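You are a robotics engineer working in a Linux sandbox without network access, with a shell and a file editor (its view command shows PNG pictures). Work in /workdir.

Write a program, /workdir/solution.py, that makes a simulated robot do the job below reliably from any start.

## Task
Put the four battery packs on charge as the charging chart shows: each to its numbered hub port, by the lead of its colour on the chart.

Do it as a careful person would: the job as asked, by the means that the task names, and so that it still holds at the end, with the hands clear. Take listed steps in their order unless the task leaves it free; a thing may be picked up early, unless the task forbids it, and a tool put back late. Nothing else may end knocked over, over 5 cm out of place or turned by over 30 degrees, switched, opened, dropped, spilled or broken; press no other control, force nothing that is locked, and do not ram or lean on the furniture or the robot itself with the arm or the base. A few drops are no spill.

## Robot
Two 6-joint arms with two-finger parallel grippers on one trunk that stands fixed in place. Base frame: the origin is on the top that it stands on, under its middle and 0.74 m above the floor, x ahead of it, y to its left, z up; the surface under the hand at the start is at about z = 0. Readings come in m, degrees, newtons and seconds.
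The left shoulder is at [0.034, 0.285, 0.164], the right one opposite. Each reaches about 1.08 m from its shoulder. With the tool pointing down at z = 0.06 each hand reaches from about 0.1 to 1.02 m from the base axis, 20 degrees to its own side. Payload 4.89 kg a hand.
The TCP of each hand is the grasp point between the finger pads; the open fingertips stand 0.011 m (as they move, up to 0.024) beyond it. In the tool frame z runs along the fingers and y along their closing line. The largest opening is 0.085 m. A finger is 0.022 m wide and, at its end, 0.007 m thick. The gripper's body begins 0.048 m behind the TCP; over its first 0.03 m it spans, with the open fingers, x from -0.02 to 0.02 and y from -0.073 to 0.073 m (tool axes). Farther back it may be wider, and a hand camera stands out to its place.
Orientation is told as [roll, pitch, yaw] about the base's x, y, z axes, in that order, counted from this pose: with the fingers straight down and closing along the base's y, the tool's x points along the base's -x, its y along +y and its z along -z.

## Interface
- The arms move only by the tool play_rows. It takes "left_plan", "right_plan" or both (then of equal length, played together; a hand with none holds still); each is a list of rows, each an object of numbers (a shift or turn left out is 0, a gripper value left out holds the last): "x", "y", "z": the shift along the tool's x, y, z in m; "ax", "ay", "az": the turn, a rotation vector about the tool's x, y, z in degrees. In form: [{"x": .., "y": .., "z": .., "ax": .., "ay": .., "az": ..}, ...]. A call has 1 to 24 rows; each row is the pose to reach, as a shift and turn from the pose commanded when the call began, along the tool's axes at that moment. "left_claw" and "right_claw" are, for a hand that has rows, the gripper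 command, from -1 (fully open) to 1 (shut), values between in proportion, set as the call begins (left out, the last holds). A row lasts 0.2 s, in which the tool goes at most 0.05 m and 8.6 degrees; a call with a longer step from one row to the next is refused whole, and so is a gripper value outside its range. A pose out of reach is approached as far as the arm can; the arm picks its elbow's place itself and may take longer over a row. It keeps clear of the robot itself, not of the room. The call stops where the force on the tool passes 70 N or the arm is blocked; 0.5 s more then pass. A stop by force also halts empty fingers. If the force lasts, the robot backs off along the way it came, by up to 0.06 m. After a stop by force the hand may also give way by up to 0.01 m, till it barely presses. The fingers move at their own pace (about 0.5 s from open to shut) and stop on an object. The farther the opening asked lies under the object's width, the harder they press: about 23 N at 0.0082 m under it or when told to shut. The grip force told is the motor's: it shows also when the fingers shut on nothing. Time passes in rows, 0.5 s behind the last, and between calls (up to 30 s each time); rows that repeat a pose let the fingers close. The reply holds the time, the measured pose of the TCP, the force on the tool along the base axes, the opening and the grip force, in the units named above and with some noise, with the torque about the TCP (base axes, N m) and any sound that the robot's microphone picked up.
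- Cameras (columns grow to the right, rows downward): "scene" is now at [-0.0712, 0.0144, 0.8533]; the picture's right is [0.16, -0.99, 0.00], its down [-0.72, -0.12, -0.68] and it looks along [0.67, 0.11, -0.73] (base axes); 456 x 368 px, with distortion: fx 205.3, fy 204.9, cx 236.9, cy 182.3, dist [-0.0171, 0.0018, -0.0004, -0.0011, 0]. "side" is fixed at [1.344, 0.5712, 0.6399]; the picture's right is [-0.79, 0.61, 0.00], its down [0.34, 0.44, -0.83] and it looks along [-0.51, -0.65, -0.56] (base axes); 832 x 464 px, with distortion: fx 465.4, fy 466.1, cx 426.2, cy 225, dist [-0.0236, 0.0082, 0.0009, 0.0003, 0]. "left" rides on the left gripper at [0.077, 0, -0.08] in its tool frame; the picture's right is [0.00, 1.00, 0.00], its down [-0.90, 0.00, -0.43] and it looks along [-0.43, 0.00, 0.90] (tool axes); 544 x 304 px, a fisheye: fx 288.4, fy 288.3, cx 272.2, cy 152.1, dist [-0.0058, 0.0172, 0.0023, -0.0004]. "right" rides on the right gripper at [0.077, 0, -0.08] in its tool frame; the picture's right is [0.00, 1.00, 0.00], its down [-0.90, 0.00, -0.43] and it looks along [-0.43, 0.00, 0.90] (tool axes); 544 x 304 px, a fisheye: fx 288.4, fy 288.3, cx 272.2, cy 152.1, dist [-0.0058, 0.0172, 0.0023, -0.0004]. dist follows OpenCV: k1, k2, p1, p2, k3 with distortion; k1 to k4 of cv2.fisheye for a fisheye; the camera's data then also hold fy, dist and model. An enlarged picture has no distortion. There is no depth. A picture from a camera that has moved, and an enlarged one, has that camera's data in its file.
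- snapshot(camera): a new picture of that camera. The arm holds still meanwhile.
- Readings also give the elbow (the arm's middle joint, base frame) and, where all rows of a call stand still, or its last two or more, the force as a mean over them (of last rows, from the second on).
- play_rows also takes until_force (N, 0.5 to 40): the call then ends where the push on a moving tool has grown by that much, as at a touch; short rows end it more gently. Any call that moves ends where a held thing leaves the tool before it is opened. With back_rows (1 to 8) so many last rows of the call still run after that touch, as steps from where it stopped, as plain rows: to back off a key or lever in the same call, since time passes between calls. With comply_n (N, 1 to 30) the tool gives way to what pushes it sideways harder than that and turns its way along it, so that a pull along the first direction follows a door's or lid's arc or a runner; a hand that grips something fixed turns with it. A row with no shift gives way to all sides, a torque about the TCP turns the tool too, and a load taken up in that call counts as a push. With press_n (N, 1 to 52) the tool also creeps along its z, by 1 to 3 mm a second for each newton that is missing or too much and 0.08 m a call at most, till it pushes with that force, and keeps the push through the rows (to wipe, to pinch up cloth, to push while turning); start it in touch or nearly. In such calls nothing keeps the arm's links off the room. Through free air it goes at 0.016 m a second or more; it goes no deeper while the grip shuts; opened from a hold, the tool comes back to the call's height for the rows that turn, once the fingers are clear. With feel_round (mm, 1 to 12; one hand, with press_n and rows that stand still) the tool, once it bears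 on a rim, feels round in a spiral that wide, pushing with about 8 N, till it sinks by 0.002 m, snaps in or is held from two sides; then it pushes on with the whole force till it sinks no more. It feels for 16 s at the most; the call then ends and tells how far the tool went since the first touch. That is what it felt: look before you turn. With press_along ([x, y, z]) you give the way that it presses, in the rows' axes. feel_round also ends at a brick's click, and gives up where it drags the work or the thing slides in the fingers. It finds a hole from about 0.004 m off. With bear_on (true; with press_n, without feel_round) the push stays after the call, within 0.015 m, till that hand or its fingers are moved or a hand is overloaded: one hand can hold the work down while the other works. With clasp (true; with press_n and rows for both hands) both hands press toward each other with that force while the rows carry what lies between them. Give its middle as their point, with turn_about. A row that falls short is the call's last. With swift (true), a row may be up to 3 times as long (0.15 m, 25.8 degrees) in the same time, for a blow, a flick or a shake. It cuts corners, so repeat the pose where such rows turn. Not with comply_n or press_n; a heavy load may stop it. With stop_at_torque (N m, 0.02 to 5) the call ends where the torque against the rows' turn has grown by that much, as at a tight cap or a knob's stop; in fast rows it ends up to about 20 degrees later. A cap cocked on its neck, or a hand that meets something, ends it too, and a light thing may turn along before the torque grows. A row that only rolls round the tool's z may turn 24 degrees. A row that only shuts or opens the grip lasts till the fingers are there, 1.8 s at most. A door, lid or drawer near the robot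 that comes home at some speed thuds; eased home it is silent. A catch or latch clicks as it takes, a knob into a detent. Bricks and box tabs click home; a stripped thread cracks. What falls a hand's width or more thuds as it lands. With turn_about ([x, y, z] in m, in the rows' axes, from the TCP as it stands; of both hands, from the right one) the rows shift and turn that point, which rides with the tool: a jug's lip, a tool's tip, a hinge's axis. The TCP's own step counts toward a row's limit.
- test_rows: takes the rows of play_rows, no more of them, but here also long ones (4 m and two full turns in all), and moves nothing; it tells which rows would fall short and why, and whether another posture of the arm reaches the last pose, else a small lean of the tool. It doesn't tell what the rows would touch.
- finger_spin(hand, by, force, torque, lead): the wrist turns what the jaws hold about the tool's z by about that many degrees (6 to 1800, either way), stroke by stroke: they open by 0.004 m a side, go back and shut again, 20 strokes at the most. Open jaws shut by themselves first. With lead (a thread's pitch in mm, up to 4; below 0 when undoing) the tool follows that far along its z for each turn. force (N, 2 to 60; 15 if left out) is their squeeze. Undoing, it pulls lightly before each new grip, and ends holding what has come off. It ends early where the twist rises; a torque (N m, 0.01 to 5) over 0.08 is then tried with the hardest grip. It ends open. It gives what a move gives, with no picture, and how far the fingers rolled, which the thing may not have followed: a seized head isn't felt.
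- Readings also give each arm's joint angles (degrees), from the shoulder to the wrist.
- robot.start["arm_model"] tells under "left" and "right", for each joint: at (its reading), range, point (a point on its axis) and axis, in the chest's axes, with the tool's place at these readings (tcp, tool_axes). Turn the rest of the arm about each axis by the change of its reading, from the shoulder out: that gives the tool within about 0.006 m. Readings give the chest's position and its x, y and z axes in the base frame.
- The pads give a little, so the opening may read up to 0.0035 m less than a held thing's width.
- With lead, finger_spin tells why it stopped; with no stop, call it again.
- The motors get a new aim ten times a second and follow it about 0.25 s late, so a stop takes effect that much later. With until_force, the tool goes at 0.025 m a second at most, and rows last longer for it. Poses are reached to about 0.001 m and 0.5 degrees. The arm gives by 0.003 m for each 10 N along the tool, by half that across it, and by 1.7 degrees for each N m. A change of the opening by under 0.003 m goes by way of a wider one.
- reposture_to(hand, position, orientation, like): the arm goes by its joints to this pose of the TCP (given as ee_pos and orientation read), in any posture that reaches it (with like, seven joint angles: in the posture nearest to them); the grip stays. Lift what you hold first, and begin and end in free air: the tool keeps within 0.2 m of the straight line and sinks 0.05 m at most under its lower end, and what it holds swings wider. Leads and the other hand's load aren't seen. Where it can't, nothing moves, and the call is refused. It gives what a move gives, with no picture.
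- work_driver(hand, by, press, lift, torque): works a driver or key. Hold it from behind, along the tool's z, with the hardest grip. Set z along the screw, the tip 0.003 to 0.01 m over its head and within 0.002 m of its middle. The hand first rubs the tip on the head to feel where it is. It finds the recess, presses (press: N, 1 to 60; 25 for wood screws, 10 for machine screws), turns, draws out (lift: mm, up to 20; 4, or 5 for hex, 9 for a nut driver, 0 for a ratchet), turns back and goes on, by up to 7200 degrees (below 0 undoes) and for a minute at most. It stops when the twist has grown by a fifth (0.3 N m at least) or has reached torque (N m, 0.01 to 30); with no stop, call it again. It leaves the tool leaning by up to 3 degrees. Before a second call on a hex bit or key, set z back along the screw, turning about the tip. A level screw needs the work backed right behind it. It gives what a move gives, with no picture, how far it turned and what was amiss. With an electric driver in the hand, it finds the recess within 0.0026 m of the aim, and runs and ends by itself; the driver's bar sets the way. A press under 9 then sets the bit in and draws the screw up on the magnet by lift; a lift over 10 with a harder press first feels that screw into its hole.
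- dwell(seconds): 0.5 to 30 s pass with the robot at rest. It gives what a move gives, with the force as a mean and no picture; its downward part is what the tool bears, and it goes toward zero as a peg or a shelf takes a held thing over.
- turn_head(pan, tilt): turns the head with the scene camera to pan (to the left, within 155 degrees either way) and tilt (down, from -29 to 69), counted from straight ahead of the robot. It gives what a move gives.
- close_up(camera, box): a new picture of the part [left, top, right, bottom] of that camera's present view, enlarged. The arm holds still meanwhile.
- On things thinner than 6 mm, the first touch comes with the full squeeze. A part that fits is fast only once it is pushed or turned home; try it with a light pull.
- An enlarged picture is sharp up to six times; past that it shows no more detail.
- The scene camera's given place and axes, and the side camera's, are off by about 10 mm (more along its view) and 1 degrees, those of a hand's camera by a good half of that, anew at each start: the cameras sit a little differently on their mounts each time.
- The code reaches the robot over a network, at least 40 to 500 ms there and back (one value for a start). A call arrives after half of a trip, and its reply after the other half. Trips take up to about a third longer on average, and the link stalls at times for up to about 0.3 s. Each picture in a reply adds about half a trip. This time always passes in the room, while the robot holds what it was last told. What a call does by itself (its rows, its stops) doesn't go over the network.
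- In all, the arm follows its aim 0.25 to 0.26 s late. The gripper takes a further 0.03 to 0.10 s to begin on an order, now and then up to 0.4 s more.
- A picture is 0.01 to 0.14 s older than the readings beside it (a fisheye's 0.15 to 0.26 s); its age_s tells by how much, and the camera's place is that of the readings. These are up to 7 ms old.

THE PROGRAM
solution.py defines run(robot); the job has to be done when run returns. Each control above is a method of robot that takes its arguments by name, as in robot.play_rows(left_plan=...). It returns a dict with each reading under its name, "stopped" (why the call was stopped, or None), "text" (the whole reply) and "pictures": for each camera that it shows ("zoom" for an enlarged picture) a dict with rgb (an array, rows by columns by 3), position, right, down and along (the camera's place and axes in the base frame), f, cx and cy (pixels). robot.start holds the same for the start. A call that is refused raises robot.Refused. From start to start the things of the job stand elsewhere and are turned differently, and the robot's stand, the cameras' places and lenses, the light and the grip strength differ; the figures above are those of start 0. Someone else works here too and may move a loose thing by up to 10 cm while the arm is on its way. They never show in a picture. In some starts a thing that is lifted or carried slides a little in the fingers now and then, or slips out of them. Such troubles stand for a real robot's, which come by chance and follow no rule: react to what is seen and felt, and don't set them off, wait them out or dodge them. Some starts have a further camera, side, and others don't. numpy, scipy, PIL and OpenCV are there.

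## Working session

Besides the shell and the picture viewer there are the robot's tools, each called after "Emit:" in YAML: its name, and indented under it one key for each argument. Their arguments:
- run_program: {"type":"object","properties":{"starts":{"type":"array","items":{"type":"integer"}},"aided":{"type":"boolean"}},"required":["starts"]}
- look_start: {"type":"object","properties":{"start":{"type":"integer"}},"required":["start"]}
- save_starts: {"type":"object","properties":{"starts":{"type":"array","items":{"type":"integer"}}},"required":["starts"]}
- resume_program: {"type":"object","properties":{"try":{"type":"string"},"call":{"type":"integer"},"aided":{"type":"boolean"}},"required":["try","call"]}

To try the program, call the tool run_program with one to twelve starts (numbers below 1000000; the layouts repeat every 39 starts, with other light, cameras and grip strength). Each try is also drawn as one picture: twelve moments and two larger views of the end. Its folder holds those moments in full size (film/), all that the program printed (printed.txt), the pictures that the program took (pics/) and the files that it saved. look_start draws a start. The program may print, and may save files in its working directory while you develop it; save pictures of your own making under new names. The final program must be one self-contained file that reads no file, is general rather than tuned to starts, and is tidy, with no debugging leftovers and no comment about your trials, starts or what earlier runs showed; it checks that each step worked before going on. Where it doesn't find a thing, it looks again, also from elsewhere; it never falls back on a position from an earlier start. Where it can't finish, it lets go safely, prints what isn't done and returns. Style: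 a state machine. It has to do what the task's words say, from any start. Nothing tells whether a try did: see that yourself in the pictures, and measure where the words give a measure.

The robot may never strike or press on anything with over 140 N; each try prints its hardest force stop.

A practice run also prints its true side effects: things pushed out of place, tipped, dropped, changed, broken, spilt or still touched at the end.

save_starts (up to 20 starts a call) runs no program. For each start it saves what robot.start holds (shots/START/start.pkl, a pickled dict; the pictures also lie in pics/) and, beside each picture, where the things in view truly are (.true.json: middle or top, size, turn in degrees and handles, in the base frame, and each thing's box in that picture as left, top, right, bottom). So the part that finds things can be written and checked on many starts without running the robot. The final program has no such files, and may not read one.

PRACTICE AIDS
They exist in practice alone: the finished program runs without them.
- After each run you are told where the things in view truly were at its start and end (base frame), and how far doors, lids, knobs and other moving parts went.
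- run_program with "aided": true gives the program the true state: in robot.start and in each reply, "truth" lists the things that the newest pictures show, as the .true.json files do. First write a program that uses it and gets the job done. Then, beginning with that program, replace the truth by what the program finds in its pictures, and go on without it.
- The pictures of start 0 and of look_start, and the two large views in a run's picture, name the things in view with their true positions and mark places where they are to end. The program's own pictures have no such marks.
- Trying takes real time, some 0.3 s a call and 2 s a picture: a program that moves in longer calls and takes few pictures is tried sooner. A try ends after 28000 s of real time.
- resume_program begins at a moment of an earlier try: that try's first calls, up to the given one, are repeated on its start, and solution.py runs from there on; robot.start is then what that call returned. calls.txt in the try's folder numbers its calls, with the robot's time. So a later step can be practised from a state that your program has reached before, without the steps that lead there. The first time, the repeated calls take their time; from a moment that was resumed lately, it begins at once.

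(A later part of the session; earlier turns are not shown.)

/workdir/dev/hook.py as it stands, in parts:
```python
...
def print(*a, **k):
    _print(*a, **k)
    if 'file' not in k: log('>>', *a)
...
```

```bash
cd /workdir && cat src/e_leads.py; cat runs/036_start286/printed.txt 2>/dev/null || tail -30 runs/036_start286/log.txt
```

```text
# ---------------------------------------------------------------- leads

LEAD_LENGTH, LEAD_POINTS = 0.475, 25
STIFFNESS, SET_SHARE, PLUG_DRAG, SOCKET_DRAG, LIFTED_POINTS = 2.5, 0.7, 8.0, 300.0, 4
FORECAST_DOUBT, WIDEST_SPAN = 0.012, 0.33
TRACE_STEP, TRACE_TURNS, TRACE_BEAM = 0.006, np.radians([-45, -28, -15, -6, 0, 6, 15, 28, 45]), 2000


def flat(points):
    """Points of the table as complex numbers."""
    return points @ [1, 1j, 0]


def resample(line, count):
    run = np.r_[0.0, np.cumsum(distance(line[1:], line[:-1]))]
    return np.array([np.interp(np.linspace(0, run[-1], count), run, values) for values in line.T]).T


class Crossing(NamedTuple):
    """Where one lead passes under another: from which side, and how far along each of them."""
    lower: str
    upper: str
    side: int
    along_lower: float
    along_upper: float

    def flipped(self):
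        return Crossing(self.upper, self.lower, -self.side, self.along_upper, self.along_lower)

    def slip(self, other):
        """How far it has to slide along the upper lead to become the other crossing."""
        return abs(self.along_upper - other.along_upper) if self[:3] == other[:3] else np.inf


@dataclass(frozen=True, eq=False)
class Lead:
    """A lead: its large and its small plug, its line from the one to the other, and how far that may be off."""
    plugs: tuple
    line: np.ndarray
    doubt: float = 0.0

    @cached_property
    def colour(self):
        return self.plugs[0].colour

    @cached_property
    def loose(self):
        return any(plug.lying for plug in self.plugs)

    def place(self, along):
        return np.array([np.interp(along, np.linspace(0, LEAD_LENGTH, LEAD_POINTS), values) for values in self.line.T])

    def line_from(self, kind):
        return self.line if kind is LARGE else self.line[::-1]

    def shows_in(self, view):
        return view.shows(np.array([plug.middle + aside * Y for plug in self.plugs for aside in (-0.025, 0.025)]))

    def spans(self, plug):
        """Whether the lead lets this plug go to its place without pulling at a socket."""
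        far = self.plugs[plug.kind is LARGE]
        return far.lying or distance(plug.behind(0.04), far.behind(0.04)) < WIDEST_SPAN

    @cache
    def moved(self, plug):
        """How the lead would lie with this plug carried to its place: bending and dragging as little as it can."""
        old, far = flat(self.line_from(plug.kind)), self.plugs[plug.kind is LARGE]
        begin, first, step = flat(plug.middle), np.radians(plug.yaw), LEAD_LENGTH / (LEAD_POINTS - 1)
        drag = np.ones(LEAD_POINTS - 1)
        drag[:LIFTED_POINTS], drag[-2:] = 0.0, PLUG_DRAG if far.lying else SOCKET_DRAG
        before = np.unwrap(np.r_[first, np.angle(np.diff(old))])[1:]

        def shape(angles):
            return begin + np.cumsum(step * np.exp(1j * np.r_[first, angles]))

        def work(angles):
            slip = shape(angles) - old[1:]
            size, bends = np.hypot(np.abs(slip), 0.003), np.diff(np.r_[first, angles]) - SET_SHARE * np.diff(before)
            pull = np.cumsum((drag * slip / size)[::-1])[::-1][1:]
            slope = (pull.conj() * 1j * step * np.exp(1j * angles)).real - 2 * STIFFNESS * np.diff(np.r_[bends, 0.0])
            return drag @ size + STIFFNESS * bends @ bends, slope

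        new = np.r_[begin, shape(minimize(work, before[1:], jac=True, method="L-BFGS-B").x)]
        line = np.c_[new.real, new.imag, np.full(LEAD_POINTS, LYING_HEIGHT)]
        if far.lying and abs(new[-1] - old[-1]) > 0.005:
            far = replace(far, middle=at_height(np.round(line[-1], 2), LYING_HEIGHT),
                          yaw=round(np.angle(new[-2] - new[-1], deg=True), -1))
        order = 1 if plug.kind is LARGE else -1
        return Lead((plug, far)[::order], line[::order], FORECAST_DOUBT)

    @cache
    def crowds(self, plug):
        """How much this lead is in the way of fingers that take the plug, from 0 to 1."""
        if not plug.lying:
            return 0.0
        line = np.vstack([self.plugs[0].nose, self.line, self.plugs[1].nose])
        if plug.colour == self.colour:
            line = line[5:] if plug.kind is LARGE else line[:-5]
        room = segment_distance(resample(line, 90), plug.behind(-0.012), plug.behind(0.010)).min()
        return float(np.clip((0.024 + self.doubt - room) / (0.008 + 1.5 * self.doubt), 0.0, 1.0))

    @cache
    def crossings(self, other):
        """The crossings with the other lead, each told as if this were the lower one."""
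        a, b, step = flat(self.line), flat(other.line), LEAD_LENGTH / (LEAD_POINTS - 1)
        way, other_way, apart = np.diff(a)[:, None], np.diff(b), b[:-1] - a[:-1, None]
        sine = (way.conj() * other_way).imag + 1e-15
        share, other_share = ((apart.conj() * along).imag / sine for along in (other_way, way))
        hits = zip(*np.nonzero((np.abs(share - 0.5) < 0.4999) & (np.abs(other_share - 0.5) < 0.4999)))
        return tuple(Crossing(self.colour, other.colour, int(np.sign(sine[i, j])),
                              step * (i + share[i, j]), step * (j + other_share[i, j])) for i, j in hits)


def trace_lead(patch, row, plugs):
    """The lead of these plugs: the smooth line of its length that keeps best to its colour.

    Given one plug only, the other is taken to lie hidden where that line ends.
    """
    first, last = plugs[0], plugs[-1]
    own = cv2.GaussianBlur(np.clip(patch.maps[first.colour], 0, 1).astype(np.float32), (0, 0), 1.0)
    hidden = patch.near(patch.dark, 0.008) & (row.gap(patch.points) > 0.02)
    toll = 1.0 - np.max([np.minimum(own / 0.8, 1.0), 0.65 * patch.shown(*COLOURS), 0.8 * hidden], axis=0)
    corner = patch.points[0, 0]
    begin, end = (flat(patch.view.slide_to_height(plug.behind(0.02), patch.height) - corner) for plug in (first, last))
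    trails, angles, costs = np.array([[begin]]), np.radians([first.yaw]), np.zeros(1)
    least, trail = np.inf, None
    for length in np.arange(0.04 + TRACE_STEP, LEAD_LENGTH + 0.07, TRACE_STEP):
        angles = np.add.outer(angles, TRACE_TURNS).ravel()
        heads = trails[:, -1].repeat(len(TRACE_TURNS)) + TRACE_STEP * np.exp(1j * angles)
        costs = np.add.outer(costs, TRACE_TURNS ** 2).ravel()
        costs += map_coordinates(toll, np.array([heads.real, heads.imag]) / patch.step, order=1, cval=0.3)
        order = np.argsort(costs)
        cells = np.round(heads / 0.003) + 1000 * np.round(angles % (2 * np.pi) / 0.25)
        kept = order[np.sort(np.unique(cells[order], return_index=True)[1])[:TRACE_BEAM]]
        trails, angles, costs = np.c_[trails[kept // len(TRACE_TURNS)], heads[kept]], angles[kept], costs[kept]
        misses = 300 * np.abs(trails[:, -1] - end) + 2 * np.cos(angles - np.radians(last.yaw))
        totals = costs + misses * (last is not first)
        total = totals.min() + 100 * max(abs(length - LEAD_LENGTH), 0.015)
        if total < least:
            least, trail = total, trails[np.argmin(totals)]
    cord = corner + np.outer(trail.real, X) + np.outer(trail.imag, Y)
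    if last is first:
        last = Plug(first.colour, KINDS[first.kind is LARGE], cord[-1], np.angle(trail[-4] - trail[-1], deg=True))
    sag = np.maximum(np.arange(len(trail)) * TRACE_STEP / 4 - 0.004, 0.0)
    heights = np.maximum(np.maximum(first.middle[2] - sag, last.middle[2] - sag[::-1]), patch.height)
    line = resample(np.vstack([first.middle, patch.view.slide_to_height(cord, heights), last.middle]), LEAD_POINTS)
    line[:, 2], order = LYING_HEIGHT, 1 if first.kind is LARGE else -1
    return Lead((first, last)[::order], line[::order])


def apart_from(point, plugs, view):
    """Whether the view shows this point of the table clear of these plugs."""
    return all(distance(point, view.slide_to_height(plug.middle, LYING_HEIGHT)) > 0.012 for plug in plugs)


def find_plugs(patch, row, colour, socketed, latched):
    """The plugs of this colour: those seen in their sockets, and the loose ones found clear of the seats taken."""
    kinds, fits, loose = [kind for kind in KINDS if kind not in [plug.kind for plug in socketed]], [], []
    for spot in patch.lumps(colour)[:10] if kinds else []:
        if row.gap(patch.view.slide_to_height(spot, PACK_TOP)) > 0 < row.gap(spot) and spot[0] < row.face + 0.29:
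            fits.append(fit_plug(patch.view, colour, spot, 0.0005))
    for fit in sorted(fits, key=lambda fit: -fit.match):
        if fit.match > 0.65 and apart_from(fit.middle, socketed + latched + loose, patch.view):
            loose.append(fit)
    if len(loose) >= len(kinds):
        loose = sorted(loose[:len(kinds)], key=lambda fit: -fit.largeness)
        loose = [replace(fit, kind=kind) for fit, kind in zip(loose, kinds)]
    return socketed + loose


def uppermost(view, point, first, second):
    """1 if the cord of the first colour runs unbroken over the second's near the point, -1 if under it, else 0."""
    patch = Patch(view, point, 0.07, 0.07, 0.0004)
    meeting = patch.near(patch.shown(first), 0.002) & patch.near(patch.shown(second), 0.002)
    if not meeting.any():
        return 0
    nearest = patch.points[meeting][np.argmin(distance(patch.points[meeting], point))]
    window = patch.near(meeting & (distance(patch.points, nearest) < 0.014), 0.007)

    def wholeness(colour):
        areas = cv2.connectedComponentsWithStats(np.uint8(patch.shown(colour) & window))[2][1:, cv2.CC_STAT_AREA]
        return areas.max() / areas.sum()

    lead = wholeness(first) - wholeness(second)
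    return int(np.sign(lead)) if abs(lead) > 0.1 else 0


# ---------------------------------------------------------------- the order of the moves

SWAP_COST, SHIFT_COST, CROWDING_COST, HOOK_COST = 0.6, 1.3, 3.0, 10.0
LOOP_COST, NUDGE_COST, DRAG_COST, TUG_COST = 2.0, 0.4, 5.0, 1.0
MOST_SLIP = 0.12          # how far a cord slides under another without taking it along
LATER = 0.97              # what a cost counts for each step that it is put off
PLANS_KEPT = 8000


class Lay(NamedTuple):
    """How the leads lie: the crossings of each two of them, and the rivals' twist."""
    leads: tuple
    crossings: tuple
    twist: int


class Step(NamedTuple):
    arm: Arm
    plug: Plug
    hardship: float


class Course(NamedTuple):
    """The steps still to come, their whole cost, and the twist that they leave."""
    cost: float
    steps: tuple
    twist: int


def twist_of(crossings):
    return sum(crossing.side for crossing in crossings)


def crowding(lay, plug):
    return CROWDING_COST * sum(lead.crowds(plug) for lead in lay.leads)


class Planner:
    """Orders the moves so that no plug gets buried, no lead is dragged along, and two rival leads don't end hooked.

    A lead that is carried passes over the others, but stays under those that lay on it. The rivals are the two
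    leads that a hook would pull taut.
    """

    def __init__(self, seats, rivals, effort):
        self.seats, self.rivals = seats, rivals
        self.effort, self.meeting = cache(effort), cache(self.meeting)
        self.courses = lru_cache(PLANS_KEPT)(self.courses)

    def meeting(self, old, new, other, crossings):
        """For a lead carried from old to new: its crossings with the other, the twist added, and the harm done."""
        over, under, drag = list(new.crossings(other)), [], 0.0
        for before in (crossing for crossing in crossings if crossing.lower == old.colour):
            after = min(over, key=before.slip, default=None)
            slip = min(before.slip(after) / MOST_SLIP, 1.0) if after else 1.0
            if slip < 1.0:
                over.remove(after)
                under.append(after)
            drag += slip ** 2 + min(2 * distance(old.place(before.along_lower), new.place(before.along_lower)), 0.2)
        harm = drag * (DRAG_COST if other.loose else TUG_COST) + NUDGE_COST * sum(map(new.crowds, other.plugs))
        twist = twist_of(other.crossings(new)) - twist_of(other.crossings(old))
        kept = (under if new.loose else []) + [crossing.flipped() for crossing in over if other.loose]
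        return frozenset(kept), twist if {old.colour, other.colour} == self.rivals else 0, harm

    def outcome(self, lay, plug):
        """The lay once this plug has been carried to its place, and the harm done."""
        old = next(lead for lead in lay.leads if lead.colour == plug.colour)
        new = old.moved(plug)
        pairs, twist, harm = list(lay.crossings), lay.twist, LOOP_COST * bool(new.crossings(new))
        for i, pair in enumerate(combinations(lay.leads, 2)):
            if old in pair:
                pairs[i], added, more = self.meeting(old, new, pair[pair[0] is old], pairs[i])
                twist, harm = twist + added, harm + more
        return Lay(tuple(new if lead is old else lead for lead in lay.leads), tuple(pairs), twist), harm

    def courses(self, lay):
        """For each arm, the best course that begins with a step of its own."""
        found = {}
        for plug in (plug for lead in lay.leads for plug in lead.plugs if not plug.home):
            after, harm = self.outcome(lay, self.seats[plug.key])
            harm += crowding(lay, plug)
            for arm, effort in self.effort(plug).items():
                rest = self.best(after, arm)
                cost = effort + harm + LATER * rest.cost
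                if arm not in found or cost < found[arm].cost:
                    found[arm] = Course(cost, (Step(arm, plug, effort + harm), *rest.steps), rest.twist)
        return found

    def best(self, lay, arm):
        """The best course with this arm at work."""
        courses = (Course(course.cost + SWAP_COST * (first is not arm), course.steps, course.twist)
                   for first, course in self.courses(lay).items())
        return min(courses, key=attrgetter("cost"), default=Course(HOOK_COST * (abs(lay.twist) // 2), (), lay.twist))

    def best_shift(self, lay, arm, plug, places, limit):
        """The least cost under the limit if the plug is first laid at one of the places, and the plug so laid."""
        shifts, tried, best = [], Counter(), None
        for laid in places:
            after, harm = self.outcome(lay, laid)
            harm += crowding(lay, plug) + crowding(after, laid)
            shifts.append((SHIFT_COST + 2.0 * distance(plug.middle, laid.middle) + harm, after, laid))
        for cost, after, laid in sorted(shifts, key=lambda shift: shift[0]):
            pattern = after.twist, *map(len, after.crossings)
            tried[pattern] += 1
            if tried[pattern] <= 6 and cost < limit:
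                cost += LATER * self.best(after, arm).cost
                limit, best = (cost, laid) if cost < limit else (limit, best)
        return limit, best
chart: pack A by the green lead to port 2, pack B by the red lead to port 4, pack C by the yellow lead to port 3, pack D by the blue lead to port 6
grasp: the fingers came down on something at the large blue plug
inspect: there is no place to lay the large green plug
inspect: there is no place to lay the large green plug
grasp: the fingers do not hold the large green plug (gap 18.3 mm)
grasp: the fingers came down on something at the large red plug
inspect: the fingers find no room at the large green plug
grasp: the fingers do not hold the large red plug (gap 18.5 mm)
grasp: the fingers do not hold the large blue plug (gap 0.0 mm)
inspect_socket: the large blue plug is not in its socket
not done: the large green plug is not in port 2
```

```bash
cd /workdir && cat dev/hook.py; cat dev/build.sh; cat dev/brief.py; cat dev/tops.py; df -h . | tail -1; du -sh runs
```

```text
# ======== practice only ========
import pickle, time, traceback
np.set_printoptions(precision=4, suppress=True, linewidth=200)
_LOG = open('log.txt', 'w'); _KNOWN = {}; _N = [0]; _STATE = ['']; _VIEWS = {}
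def log(*a): print(*a, file=_LOG, flush=True)
_print = print
def print(*a, **k):
    _print(*a, **k)
    if 'file' not in k: log('>>', *a)
_call = Link.call
def call(self, control, **k):
    r = _call(self, control, **k); _N[0] += 1
    for t in r.get('truth', []): _KNOWN[t['name']] = t
    x = [l for l in r['text'].split('\n') if 'heard' in l or 'leant' in l or 'felt' in l or 'feel' in l]
    if x or (r.get('stopped') and 'as much as was asked' not in r['stopped']): log('      !', _N[0], control, (r.get('stopped') or '').split('; the commanded')[0].replace('the force on the tool changed by as much as was asked', 'touch'), x)
    return r
Link.call = call
_VF = open('views.pkl', 'wb')
def _save(*a): pickle.dump(a, _VF); _VF.flush()
_look = Arm.look
def look(self, *a):
    v = _look(self, *a)
    tag = '%03d_%s' % (_N[0], _STATE[0])
    _save(tag, dict(pictures=v.pictures, tcp=v.tcp, axes=v.axes, mount=v.mount, truth={k: t for k, t in _KNOWN.items()}, extra={})); _VIEWS['last'] = tag
    return v
Arm.look = look
_push = Arm.push
def push(self, shift, force, **k):
    p = self.tcp; r = _push(self, shift, force, **k)
    log('      push', _N[0], (shift * 1000).round(1), force, 'from', p, 'went', ((self.tcp - p) * 1000).round(1), 'F', self.reading('wrist_force'), r, 'gap', self.gap)
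    return r
Arm.push = push
_JOB = []
_move = Arm.move
def move(self, tcp, axes=None, **k):
    j = _JOB[0]; ax = self.axes if axes is None else axes
    if j.row and _STATE[0] not in ('make_room', 'tidy_up') and distance(tcp, self.tcp) > .03:
        c = [self.clearance(self.tcp + s * (tcp - self.tcp), axes_between(self.axes, ax, s), j.obstacles(j.leaflet)) for s in np.linspace(0, 1, 5)]
        if min(c) < .007: log('      tight', _N[0], self.tcp, tcp, np.round(np.array(c) * 1000))
    p0 = self.tcp
    try: return _move(self, tcp, axes, **k)
    except Trouble: log('      MOVE', p0, '->', tcp, 'yaw', tool_yaw(ax), 'now', self.tcp, turn_between(self.axes, ax), self.link.readings['text'][:300].replace('\n', ' ')); raise
Arm.move = lambda self, tcp, axes=None, pace=ROW_SHIFT: move(self, tcp, axes, pace=pace)
def _nm(p): return p.colour[0] + p.kind.name[0].upper()
def _truth(plug):
    t = _KNOWN.get(str(plug))
    if not t: return ''
    yaw = t['yaw'] - 90; c = np.array(t['centre']) + heading(yaw) * (plug.kind.tip[0] - 0.008) / 2
    return 'true %s yaw %.0f tilt %s z %s' % (c, yaw, t['tilt'], t['foot_top_z'])
_fis = find_in_socket
def find_in_socket(view, seat, step):
    p = _fis(view, seat, step)
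    log('      socket', _nm(seat), 'dy %.2f' % (seat.middle[1] - view.tcp[1]), p and '%s yaw %.1f m%.2f' % (((p.middle - seat.middle) * 1000)[:2].round(1), p.yaw, p.match), _truth(seat))
    return p
_up = uppermost
def uppermost(view, point, *c):
    r = _up(view, point, *c); log('      uppermost', _N[0], point, c, r); return r
def _trace(name):
    f = getattr(Job, name)
    def g(self):
        _STATE[0] = name; t0 = time.process_time()
        log('[%d t=%.0f] %s %s' % (_N[0], self.link.readings['time_s'], name, self.arm.name))
        r = f(self)
        if name == 'overview':
            log('      loose', ['%s %.3f %.3f %.0f m%.2f' % (_nm(p), *p.middle[:2], p.yaw, p.match) for l in self.leads.values() for p in l.plugs if not p.home], 'latched', sorted(c[0] + k.name[0].upper() for c, k in self.latched), 'cpu %.1f' % (time.process_time() - t0))
            if _VIEWS: _save(_VIEWS['last'], dict(extra={c: l.line for c, l in self.leads.items()}))
        if name == 'choose':
            c = self.planner.best(self.lay, self.arm)
            log('      X', [('%s/%s%+d@%.2f,%.2f' % (x.upper[0], x.lower[0], x.side, x.along_upper, x.along_lower)) for p in self.lay.crossings for x in p])
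            log('      W', self.lay.twist, 'course %.1f' % c.cost, ' '.join('%s%s%s' % (_nm(s.plug), s.arm.name[0] if s.arm else '?', '(%.1f)' % s.hardship if s.hardship > .3 else '') for s in c.steps), 'W', c.twist, '->', r.__name__, self.plug and _nm(self.plug), self.goal and not self.goal.home and self.goal.middle, 'cpu %.1f' % (time.process_time() - t0))
        if name == 'inspect_socket' and not self.plug.home: log('      RESEAT', _nm(self.plug))
        if name.startswith('inspect') and not self.plug.home:
            g_ = self.grip; log('      %s %s yaw %.1f m%.2f' % (_nm(self.plug), self.plug.middle, self.plug.yaw, self.plug.match), _truth(self.plug), '| grip back %.3f yaw %.0f tilt %d w %.3f raised %.3f draw %.3f' % ((g_.point - self.plug.middle) @ heading(self.plug.yaw), g_.yaw, g_.tilt, g_.width, g_.raised, g_.draw), 'direct' if self.goal.home else 'shift to %s' % self.goal.middle)
        if name == 'grasp': log('      gap', self.arm.gap, self.arm.reading('finger_force'), 'offset', self.offset)
        if name in ('make_room', 'tidy_up', 'look_for_leaflet'): log('      ', self.leaflet)
        if name == 'survey': log('      ', self.hub, self.facing, self.arm.mount, {k: v[:2] for k, v in self.labels.items() if k in LETTERS})
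        return r
    g.__name__ = name; setattr(Job, name, g)
for _n in 'look_for_leaflet survey read_plan hand_over assign_sockets make_room overview check_crossings choose inspect inspect_socket grasp press_home pull_out lift carry insert release lay_down recover tidy_up'.split():
    if hasattr(Job, _n): _trace(_n)
def run(robot):
    try: _JOB.append(Job(robot)); _JOB[0].run()
    except Exception: log(traceback.format_exc()); raise
    finally: import resource; log('peak MB', resource.getrusage(resource.RUSAGE_SELF).ru_maxrss // 1024, 'cpu', time.process_time())
cat src/*.py > main.py
cat main.py dev/hook.py > solution.py
"""brief.py BATCH: one line a try, with troubles."""
import sys, glob, re
for d in sorted(glob.glob('/workdir/runs/%s*' % sys.argv[1]), key=lambda d: int(d.split('start')[-1])):
    L = open(d + '/log.txt').read().split('\n'); out = []; last = ''
    for l in L:
        if l.startswith('['): last = l
        if l.startswith('[') and 'make_room' in l: out.append('|' + l.split()[-1][0])
        m = re.match(r'\s+(\w\w) \[.*grip back (\S+) .* raised (\S+) draw (\S+) (direct|shift)', l)
        if m: out.append(m[1] + ('' if m[5] == 'direct' else '>') + ('~' if float(m[4]) else '') + ('^' if float(m[3]) > .002 else '') + ('c' if float(m[3]) == 0 else ''))
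        m = re.match(r'\s+W (-?\d+) course', l)
        if m and m[1] != '0': out.append('W' + m[1])
        if 'RESEAT' in l: out.append('RESEAT')
        if l.startswith('[') and 'inspect_socket' in l: out.append('.')
        if l.startswith('>>') and 'chart:' not in l: out.append('\n      ' + last.split(']')[0] + '] ' + l[3:150] + '\n     ')
        if 'heard' in l and 'snap' not in l or 'leant' in l or 'Traceback' in l: out.append('\n      ' + l.strip()[:150] + '\n     ')
    print(d.split('/')[-1], ' '.join(out).rstrip())
"""tops.py RUN lo hi: the overviews of a run without hook logs, rectified from its pics"""
import sys,glob,json,os,cv2,numpy as np
sys.path.insert(0,'/workdir/dev')
from views import mont
from main import grid
from PIL import Image
run=sys.argv[1]; lo,hi=map(int,sys.argv[2:4])
ns=sorted(int(os.path.basename(f).split('_')[0]) for f in glob.glob(f'/workdir/runs/{run}/pics/*_zoom.png'))
def top(n,P):
    j=json.load(open(f'/workdir/runs/{run}/pics/{n:03d}_zoom.json')); im=np.array(Image.open(f'/workdir/runs/{run}/pics/{n:03d}_zoom.png').convert('RGB'))
    d=P-j['position']; z=d@j['along']; uv=np.stack([d@j['right']/z*j['f']+j['cx'], d@j['down']/z*j['f']+j['cy']],-1).astype(np.float32)
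    return cv2.remap(im,uv,None,cv2.INTER_LINEAR)
P=grid(np.array([.885,float(os.environ.get('Y',-.04)),.0045]),.35,float(os.environ.get('W',.9)),.001)
ims=[];lab=[];s=float(os.environ.get('S',.6))
for n in ns:
    if n+1 in ns and lo<=n<=hi and n-3 not in ns:
        ims.append(cv2.resize(np.maximum(top(n,P),top(n+1,P)),None,fx=s,fy=s,interpolation=cv2.INTER_AREA)); lab.append(n)
mont(ims,int(os.environ.get('C',3)),labels=lab); print(lab)
/dev/vda        252G  3.1G   79G   4% /
1.5G	runs
```

```bash
cd /workdir && sh dev/build.sh && cmp main.py old/main_034.py; python -c "print([13+39*k for k in range(9,18)])"
```

```text
[364, 403, 442, 481, 520, 559, 598, 637, 676]
```

Emit:
run_program:
  starts: [364,403,442,481,520,559]

```text
start 364: the program ran to its end; ended at 1412 s after 1125 calls; force stops 0; side effects: none; picture: runs/040_start364/film.png
truly, at the start (base frame, m): green lead middle [0.984, -0.049, 0.003]; large green plug middle [0.847, -0.05, 0.005], turned 117.0 degrees; small green plug middle [0.902, -0.16, 0.004], turned 117.0 degrees; red lead middle [0.925, -0.336, 0.002]; large red plug middle [0.811, -0.258, 0.005], turned 82.0 degrees; small red plug middle [0.794, -0.381, 0.004], turned 82.0 degrees; yellow lead middle [0.998, 0.18, 0.003]; large yellow plug middle [0.9, 0.076, 0.005], turned 112.0 degrees; small yellow plug middle [0.864, 0.204, 0.004], turned 107.0 degrees; blue lead middle [0.955, 0.038, 0.003]; large blue plug middle [0.817, 0.03, 0.005], turned 66.0 degrees; small blue plug middle [0.867, 0.144, 0.004], turned 67.0 degrees; battery pack middle [0.66, -0.36, 0.028], turned 90.0 degrees; battery pack middle [0.66, -0.25, 0.028], turned 90.0 degrees; battery pack middle [0.66, 0.15, 0.028],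 turned 90.0 degrees; battery pack middle [0.66, 0.26, 0.028], turned 90.0 degrees
truly, at the end (base frame, m): green lead middle [0.852, -0.219, 0.014]; large green plug middle [0.744, -0.104, 0.028], turned 90.0 degrees; small green plug middle [0.744, -0.36, 0.028], turned 90.0 degrees; red lead middle [0.853, -0.168, 0.012]; large red plug middle [0.744, -0.032, 0.028], turned 90.0 degrees; small red plug middle [0.744, -0.25, 0.028], turned 90.0 degrees; yellow lead middle [0.859, 0.039, 0.013]; large yellow plug middle [0.744, -0.068, 0.028], turned 90.0 degrees; small yellow plug middle [0.744, 0.15, 0.028], turned 90.0 degrees; blue lead middle [0.86, 0.151, 0.013]; large blue plug middle [0.744, 0.04, 0.028], turned 90.0 degrees; small blue plug middle [0.744, 0.26, 0.028], turned 90.0 degrees; battery pack middle [0.659, -0.25, 0.028], turned 90.0 degrees; battery pack middle [0.66, 0.26, 0.028], turned 90.0 degrees; battery pack middle [0.659, -0.36, 0.028], turned 90.0 degrees; charging chart middle [0.461, -0.05, 0.133], turned 90.0 degrees
truly, parts that move: brown snack box left back ear turns from 90 (shut) to 0 (open) degrees: 0 at the start, 0 to 0 on the way, 0 at the end; brown snack box left side turns from 90 (shut) to 0 (open) degrees: 0 at the start, 0 to 0 on the way, 0 at the end
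chart: pack A by the green lead to port 2, pack B by the red lead to port 4, pack C by the yellow lead to port 3, pack D by the blue lead to port 6
all packs are on charge as the chart shows

start 403: the program ran to its end; ended at 966 s after 752 calls; force stops 0; side effects: none; picture: runs/040_start403/film.png
truly, at the start (base frame, m): green lead middle [0.984, -0.049, 0.003]; large green plug middle [0.847, -0.05, 0.005], turned 117.0 degrees; small green plug middle [0.902, -0.16, 0.004], turned 117.0 degrees; red lead middle [0.925, -0.336, 0.002]; large red plug middle [0.811, -0.258, 0.005], turned 82.0 degrees; small red plug middle [0.794, -0.381, 0.004], turned 82.0 degrees; yellow lead middle [0.998, 0.18, 0.003]; large yellow plug middle [0.9, 0.076, 0.005], turned 112.0 degrees; small yellow plug middle [0.864, 0.204, 0.004], turned 107.0 degrees; blue lead middle [0.955, 0.038, 0.003]; large blue plug middle [0.817, 0.03, 0.005], turned 66.0 degrees; small blue plug middle [0.867, 0.144, 0.004], turned 67.0 degrees; battery pack middle [0.66, -0.25, 0.028], turned 90.0 degrees; battery pack middle [0.66, -0.36, 0.028], turned 90.0 degrees; charging chart middle [0.461, -0.05, 0.133], turned 90.0 degrees; battery pack middle [0.66, 0.26, 0.028], turned 90.0 degrees
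truly, at the end (base frame, m): green lead middle [0.854, -0.233, 0.013]; large green plug middle [0.744, -0.104, 0.029], turned 90.0 degrees; small green plug middle [0.744, -0.36, 0.028], turned 90.0 degrees; red lead middle [0.86, -0.141, 0.013]; large red plug middle [0.744, -0.032, 0.028], turned 90.0 degrees; small red plug middle [0.744, -0.25, 0.028], turned 90.0 degrees; yellow lead middle [0.859, 0.045, 0.013]; large yellow plug middle [0.744, -0.068, 0.028], turned 90.0 degrees; small yellow plug middle [0.744, 0.151, 0.028], turned 90.0 degrees; blue lead middle [0.859, 0.148, 0.014]; large blue plug middle [0.744, 0.04, 0.028], turned 90.0 degrees; small blue plug middle [0.744, 0.261, 0.028], turned 90.0 degrees; battery pack middle [0.66, 0.26, 0.028], turned 90.0 degrees; battery pack middle [0.659, -0.25, 0.028], turned 90.0 degrees; battery pack middle [0.659, -0.36, 0.028], turned 90.0 degrees; battery pack middle [0.66, 0.15, 0.028], turned 90.0 degrees
truly, parts that move: brown snack box left back ear turns from 90 (shut) to 0 (open) degrees: 0 at the start, 0 to 0 on the way, 0 at the end; brown snack box left side turns from 90 (shut) to 0 (open) degrees: 0 at the start, 0 to 0 on the way, 0 at the end
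chart: pack A by the green lead to port 2, pack B by the red lead to port 4, pack C by the yellow lead to port 3, pack D by the blue lead to port 6
all packs are on charge as the chart shows

start 442: the program ran to its end; ended at 1045 s after 778 calls; force stops 0; side effects: none; picture: runs/040_start442/film.png
truly, at the start (base frame, m): green lead middle [0.984, -0.049, 0.003]; large green plug middle [0.847, -0.05, 0.005], turned 117.0 degrees; small green plug middle [0.902, -0.16, 0.004], turned 117.0 degrees; red lead middle [0.925, -0.336, 0.002]; large red plug middle [0.811, -0.258, 0.005], turned 82.0 degrees; small red plug middle [0.794, -0.381, 0.004], turned 82.0 degrees; yellow lead middle [0.998, 0.18, 0.003]; large yellow plug middle [0.9, 0.076, 0.005], turned 112.0 degrees; small yellow plug middle [0.864, 0.204, 0.004], turned 107.0 degrees; blue lead middle [0.955, 0.038, 0.003]; large blue plug middle [0.817, 0.03, 0.005], turned 66.0 degrees; small blue plug middle [0.867, 0.144, 0.004], turned 67.0 degrees; battery pack middle [0.66, 0.26, 0.028], turned 90.0 degrees; battery pack middle [0.66, 0.15, 0.028], turned 90.0 degrees; charging chart middle [0.461, -0.05, 0.133], turned 90.0 degrees; battery pack middle [0.66, -0.36, 0.028], turned 90.0 degrees
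truly, at the end (base frame, m): green lead middle [0.853, -0.22, 0.013]; large green plug middle [0.744, -0.104, 0.028], turned 90.0 degrees; small green plug middle [0.744, -0.36, 0.028], turned 90.0 degrees; red lead middle [0.854, -0.163, 0.014]; large red plug middle [0.744, -0.032, 0.028], turned 90.0 degrees; small red plug middle [0.744, -0.251, 0.028], turned 90.0 degrees; yellow lead middle [0.859, 0.045, 0.013]; large yellow plug middle [0.744, -0.068, 0.028], turned 90.0 degrees; small yellow plug middle [0.744, 0.15, 0.028], turned 90.0 degrees; blue lead middle [0.86, 0.148, 0.014]; large blue plug middle [0.744, 0.04, 0.028], turned 90.0 degrees; small blue plug middle [0.744, 0.259, 0.028], turned 90.0 degrees; battery pack middle [0.66, 0.26, 0.028], turned 90.0 degrees; battery pack middle [0.659, -0.25, 0.028], turned 90.0 degrees; battery pack middle [0.659, -0.36, 0.028], turned 90.0 degrees; charging chart middle [0.461, -0.05, 0.133], turned 90.0 degrees
truly, parts that move: brown snack box left back ear turns from 90 (shut) to 0 (open) degrees: 0 at the start, 0 to 0 on the way, 0 at the end; brown snack box left side turns from 90 (shut) to 0 (open) degrees: 0 at the start, 0 to 0 on the way, 0 at the end
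chart: pack A by the green lead to port 2, pack B by the red lead to port 4, pack C by the yellow lead to port 3, pack D by the blue lead to port 6
grasp: the fingers came down on something at the large blue plug
carry: the fingers do not hold the large yellow plug (gap 15.8 mm)
all packs are on charge as the chart shows

start 481: the program ran to its end; ended at 1108 s after 790 calls; force stops 0; side effects: none; picture: runs/040_start481/film.png
truly, at the start (base frame, m): green lead middle [0.984, -0.049, 0.003]; large green plug middle [0.847, -0.05, 0.005], turned 117.0 degrees; small green plug middle [0.902, -0.16, 0.004], turned 117.0 degrees; red lead middle [0.925, -0.336, 0.002]; large red plug middle [0.811, -0.258, 0.005], turned 82.0 degrees; small red plug middle [0.794, -0.381, 0.004], turned 82.0 degrees; yellow lead middle [0.998, 0.18, 0.003]; large yellow plug middle [0.9, 0.076, 0.005], turned 112.0 degrees; small yellow plug middle [0.864, 0.204, 0.004], turned 107.0 degrees; blue lead middle [0.955, 0.038, 0.003]; large blue plug middle [0.817, 0.03, 0.005], turned 66.0 degrees; small blue plug middle [0.867, 0.144, 0.004], turned 67.0 degrees; battery pack middle [0.66, 0.15, 0.028], turned 90.0 degrees; battery pack middle [0.66, 0.26, 0.028], turned 90.0 degrees; charging chart middle [0.461, -0.05, 0.133], turned 90.0 degrees; battery pack middle [0.66, -0.36, 0.028], turned 90.0 degrees
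truly, at the end (base frame, m): green lead middle [0.813, -0.183, 0.016]; large green plug middle [0.744, -0.104, 0.028], turned 91.0 degrees; small green plug middle [0.744, -0.36, 0.028], turned 90.0 degrees; red lead middle [0.853, -0.163, 0.012]; large red plug middle [0.744, -0.032, 0.028], turned 90.0 degrees; small red plug middle [0.744, -0.25, 0.028], turned 90.0 degrees; yellow lead middle [0.859, 0.044, 0.011]; large yellow plug middle [0.744, -0.068, 0.028], turned 90.0 degrees; small yellow plug middle [0.744, 0.15, 0.028], turned 90.0 degrees; blue lead middle [0.792, 0.082, 0.022]; large blue plug middle [0.744, 0.04, 0.028], turned 90.0 degrees; small blue plug middle [0.744, 0.26, 0.028], turned 89.0 degrees; battery pack middle [0.659, -0.25, 0.028], turned 90.0 degrees; battery pack middle [0.66, 0.26, 0.028], turned 90.0 degrees; battery pack middle [0.659, -0.36, 0.028], turned 90.0 degrees; charging chart middle [0.461, -0.05, 0.133], turned 90.0 degrees
truly, parts that move: brown snack box left back ear turns from 90 (shut) to 0 (open) degrees: 0 at the start, 0 to 0 on the way, 0 at the end; brown snack box left side turns from 90 (shut) to 0 (open) degrees: 0 at the start, 0 to 0 on the way, 0 at the end
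chart: pack A by the green lead to port 2, pack B by the red lead to port 4, pack C by the yellow lead to port 3, pack D by the blue lead to port 6
all packs are on charge as the chart shows

start 520: the program ran to its end; ended at 1077 s after 805 calls; force stops 0; side effects: none; picture: runs/040_start520/film.png
truly, at the start (base frame, m): green lead middle [0.984, -0.049, 0.003]; large green plug middle [0.847, -0.05, 0.005], turned 117.0 degrees; small green plug middle [0.902, -0.16, 0.004], turned 117.0 degrees; red lead middle [0.925, -0.336, 0.002]; large red plug middle [0.811, -0.258, 0.005], turned 82.0 degrees; small red plug middle [0.794, -0.381, 0.004], turned 82.0 degrees; yellow lead middle [0.998, 0.18, 0.003]; large yellow plug middle [0.9, 0.076, 0.005], turned 112.0 degrees; small yellow plug middle [0.864, 0.205, 0.004], turned 107.0 degrees; blue lead middle [0.955, 0.038, 0.003]; large blue plug middle [0.817, 0.031, 0.005], turned 66.0 degrees; small blue plug middle [0.867, 0.144, 0.004], turned 67.0 degrees; battery pack middle [0.66, 0.26, 0.028], turned 90.0 degrees; battery pack middle [0.66, 0.15, 0.028], turned 90.0 degrees; battery pack middle [0.66, -0.25, 0.028], turned 90.0 degrees; battery pack middle [0.66, -0.36, 0.028], turned 90.0 degrees
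truly, at the end (base frame, m): green lead middle [0.853, -0.22, 0.013]; large green plug middle [0.744, -0.104, 0.028], turned 90.0 degrees; small green plug middle [0.744, -0.36, 0.028], turned 90.0 degrees; red lead middle [0.855, -0.163, 0.014]; large red plug middle [0.744, -0.032, 0.028], turned 90.0 degrees; small red plug middle [0.744, -0.25, 0.028], turned 90.0 degrees; yellow lead middle [0.859, 0.046, 0.013]; large yellow plug middle [0.744, -0.068, 0.028], turned 90.0 degrees; small yellow plug middle [0.744, 0.15, 0.028], turned 90.0 degrees; blue lead middle [0.859, 0.148, 0.014]; large blue plug middle [0.744, 0.04, 0.028], turned 90.0 degrees; small blue plug middle [0.744, 0.26, 0.028], turned 90.0 degrees; battery pack middle [0.66, 0.26, 0.028], turned 90.0 degrees; battery pack middle [0.66, -0.25, 0.028], turned 90.0 degrees; battery pack middle [0.66, -0.36, 0.028], turned 90.0 degrees; charging chart middle [0.461, -0.05, 0.133], turned 90.0 degrees
truly, parts that move: brown snack box left back ear turns from 90 (shut) to 0 (open) degrees: 0 at the start, 0 to 0 on the way, 0 at the end; brown snack box left side turns from 90 (shut) to 0 (open) degrees: 0 at the start, 0 to 0 on the way, 0 at the end
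chart: pack A by the green lead to port 2, pack B by the red lead to port 4, pack C by the yellow lead to port 3, pack D by the blue lead to port 6
grasp: the fingers came down on something at the large blue plug
all packs are on charge as the chart shows

start 559: the program ran to its end; ended at 1043 s after 755 calls; force stops 0; side effects: none; picture: runs/040_start559/film.png
truly, at the start (base frame, m): green lead middle [0.984, -0.049, 0.003]; large green plug middle [0.847, -0.05, 0.005], turned 117.0 degrees; small green plug middle [0.902, -0.16, 0.004], turned 117.0 degrees; red lead middle [0.925, -0.336, 0.002]; large red plug middle [0.811, -0.258, 0.005], turned 82.0 degrees; small red plug middle [0.794, -0.381, 0.004], turned 82.0 degrees; yellow lead middle [0.998, 0.18, 0.003]; large yellow plug middle [0.9, 0.076, 0.005], turned 112.0 degrees; small yellow plug middle [0.864, 0.205, 0.004], turned 107.0 degrees; blue lead middle [0.955, 0.038, 0.003]; large blue plug middle [0.817, 0.031, 0.005], turned 66.0 degrees; small blue plug middle [0.867, 0.144, 0.004], turned 67.0 degrees; charging chart middle [0.461, -0.05, 0.133], turned 90.0 degrees; battery pack middle [0.66, 0.15, 0.028], turned 90.0 degrees; battery pack middle [0.66, -0.25, 0.028], turned 90.0 degrees; battery pack middle [0.66, 0.26, 0.028], turned 90.0 degrees
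truly, at the end (base frame, m): green lead middle [0.853, -0.22, 0.013]; large green plug middle [0.744, -0.104, 0.028], turned 90.0 degrees; small green plug middle [0.744, -0.36, 0.028], turned 90.0 degrees; red lead middle [0.855, -0.162, 0.014]; large red plug middle [0.744, -0.032, 0.028], turned 90.0 degrees; small red plug middle [0.744, -0.25, 0.028], turned 90.0 degrees; yellow lead middle [0.859, 0.046, 0.013]; large yellow plug middle [0.744, -0.068, 0.028], turned 90.0 degrees; small yellow plug middle [0.744, 0.15, 0.028], turned 90.0 degrees; blue lead middle [0.859, 0.147, 0.013]; large blue plug middle [0.744, 0.04, 0.028], turned 90.0 degrees; small blue plug middle [0.744, 0.26, 0.028], turned 90.0 degrees; battery pack middle [0.66, -0.25, 0.028], turned 90.0 degrees; battery pack middle [0.66, 0.26, 0.028], turned 90.0 degrees; battery pack middle [0.66, -0.36, 0.028], turned 90.0 degrees; charging chart middle [0.461, -0.05, 0.133], turned 90.0 degrees
truly, parts that move: brown snack box left back ear turns from 90 (shut) to 0 (open) degrees: 0 at the start, 0 to 0 on the way, 0 at the end; brown snack box left side turns from 90 (shut) to 0 (open) degrees: 0 at the start, 0 to 0 on the way, 0 at the end
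chart: pack A by the green lead to port 2, pack B by the red lead to port 4, pack C by the yellow lead to port 3, pack D by the blue lead to port 6
grasp: the fingers came down on something at the large blue plug
all packs are on charge as the chart shows
```

```bash
cd /workdir && cp main.py solution.py; export OMP_NUM_THREADS=1 OPENBLAS_NUM_THREADS=1; python dev/brief.py 040; python dev/brief.py 038; cat dev/film.py; python dev/film.py 040_start481
```

```text
040_start364 |r gL> W2 rL> gS> gS> gS> gS> rL W2 gL>~ W1 bL>~c W1 rS W1 bL> W1 bL> W1 |l W1 yL> W1 gL W1 yL W1 yS W1 bS W1 |r W1 bL> bL gS . . . RESEAT rL 
      ! 939 play_rows  ['heard: pop']
      . . . . . . |l . . 
      [1092 t=1364] all packs are on charge as the chart shows
040_start403 |r rL> W2 rL> W2 rL> W2 rS W2 gS W2 gL> W1 bL rL gL |l yL> yS bS yL . . . . . . |r . . 
      [731 t=934] all packs are on charge as the chart shows
040_start442 |r W2 gL> W1 bL>~^ 
      [126 t=183] grasp: the fingers came down on something at the large blue plug
      W1 bL>~c W1 rS> W1 |l W1 yL> 
      [246 t=369] carry: the fingers do not hold the large yellow plug (gap 15.8 mm)
      W1 bL> bS gL |r gS rL rS |l yS bL yL . . . . . . |r . . 
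      [758 t=1013] all packs are on charge as the chart shows
040_start481 |r W2 rL> W2 bL W2 gS W1 |l W1 yL> W2 yS> W2 bS yS gL> gL yL> yL |r rL rS . . . . . . |l . . 
      [770 t=1074] all packs are on charge as the chart shows
040_start520 |r W2 gL> W1 bL>~^ 
      [126 t=188] grasp: the fingers came down on something at the large blue plug
      W1 rS> W1 bL>~c W1 |l W1 yL> W1 bL> bS gL |r gS rL rS |l yS bL yL . . . . . . |r . . 
      [785 t=1044] all packs are on charge as the chart shows
040_start559 |r W2 gL> W1 bL>~^ 
      [127 t=190] grasp: the fingers came down on something at the large blue plug
      W1 rS> W1 |l W1 yL> W1 bL>~c bS gL bL yS |r gS rL rS |l yL . . . . . . |r . . 
      [735 t=1009] all packs are on charge as the chart shows
038_start285 |r W1 |l W1 bS W1 |r W1 bL rL rS gL gS>^ gS>^ gS |l yL yS>c 
      [495 t=811] grasp: the fingers came down on something at the small yellow plug
      yS>c yS . . . . . |r . . . 
      [722 t=1166] all packs are on charge as the chart shows
038_start286 |r rL> gS> W2 gL> W1 bL>~c 
      [200 t=316] grasp: the fingers do not hold the large blue plug (gap 2.0 mm)
      W1 rL W1 bL>~^ 
      [259 t=400] grasp: the fingers came down on something at the large blue plug
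      W1 bL>c W1 rS W1 bL> W1 gL> W1 bL |l yL> yS> bS> yS> gL bS yL yS |r gS . . . . . . |l . . 
      [985 t=1387] all packs are on charge as the chart shows
038_start289 |r bL gL rL rS> rS gS |l yL yS>c yS> bS> yS bS . . . . . . |r . . 
      [613 t=961] all packs are on charge as the chart shows
038_start292 |r W-1 gL> gS |l bS yL> bL yL yS |r gL rL> rS rL>~c rL . . . . . . |l . . 
      [634 t=979] all packs are on charge as the chart shows
038_start296 |r gL gS bL rL rS |l bS yL> yL yS . . . . . . |r . . 
      [522 t=667] all packs are on charge as the chart shows
038_start325 |r W1 rL> W2 bL W2 gS W2 rS> W2 gL |l W2 yL> W2 yS W2 bS yL 
      [446 t=626] grasp: the fingers came down on something at the large yellow plug
      
      ! 455 play_rows  ['heard: pop']
      yL 
      [487 t=678] insert: the large yellow plug did not go in
      . RESEAT yS 
      [542 t=756] insert: the small yellow plug did not go in
      yS> yS |r yL>~c yL rL rS . RESEAT gL 
      ! 843 play_rows  ['heard: pop']
      . . . . . . |l . . 
      [999 t=1359] all packs are on charge as the chart shows
"""film.py RUN [RUN..]: the overviews from above, with the traced lines. LAST=1: only the last of each run."""
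import os; from views import *
from main import *
ims = []; lab = []
for run in sys.argv[1:]:
    V = load(run); ks = [k for k in V if 'overview' in k]
    lo, hi = map(int, os.environ.get('R', '0,9999').split(','))
    ks = [k for k in ks if lo <= int(k.split('_')[0]) <= hi]
    for k in ks[-1:] if os.environ.get('LAST') else ks:
        v = V[k]; P = grid(np.array([.895, -.04, .0045]), .37, 1.0, .001); im = np.ascontiguousarray(v.sample(P).astype(np.uint8))
        for c, line in v.extra.items():
            for p in np.int32(((line - P[0, 0]) / .001)[:, 1::-1]): cv2.circle(im, tuple(map(int, p)), 1, (0, 0, 0), -1)
        s = float(os.environ.get('S', .6)); ims.append(cv2.resize(im, None, fx=s, fy=s, interpolation=cv2.INTER_AREA)); lab.append(run[4:] + ' ' + k[:4])
mont(ims, int(os.environ.get('C', 3)), labels=lab)
```

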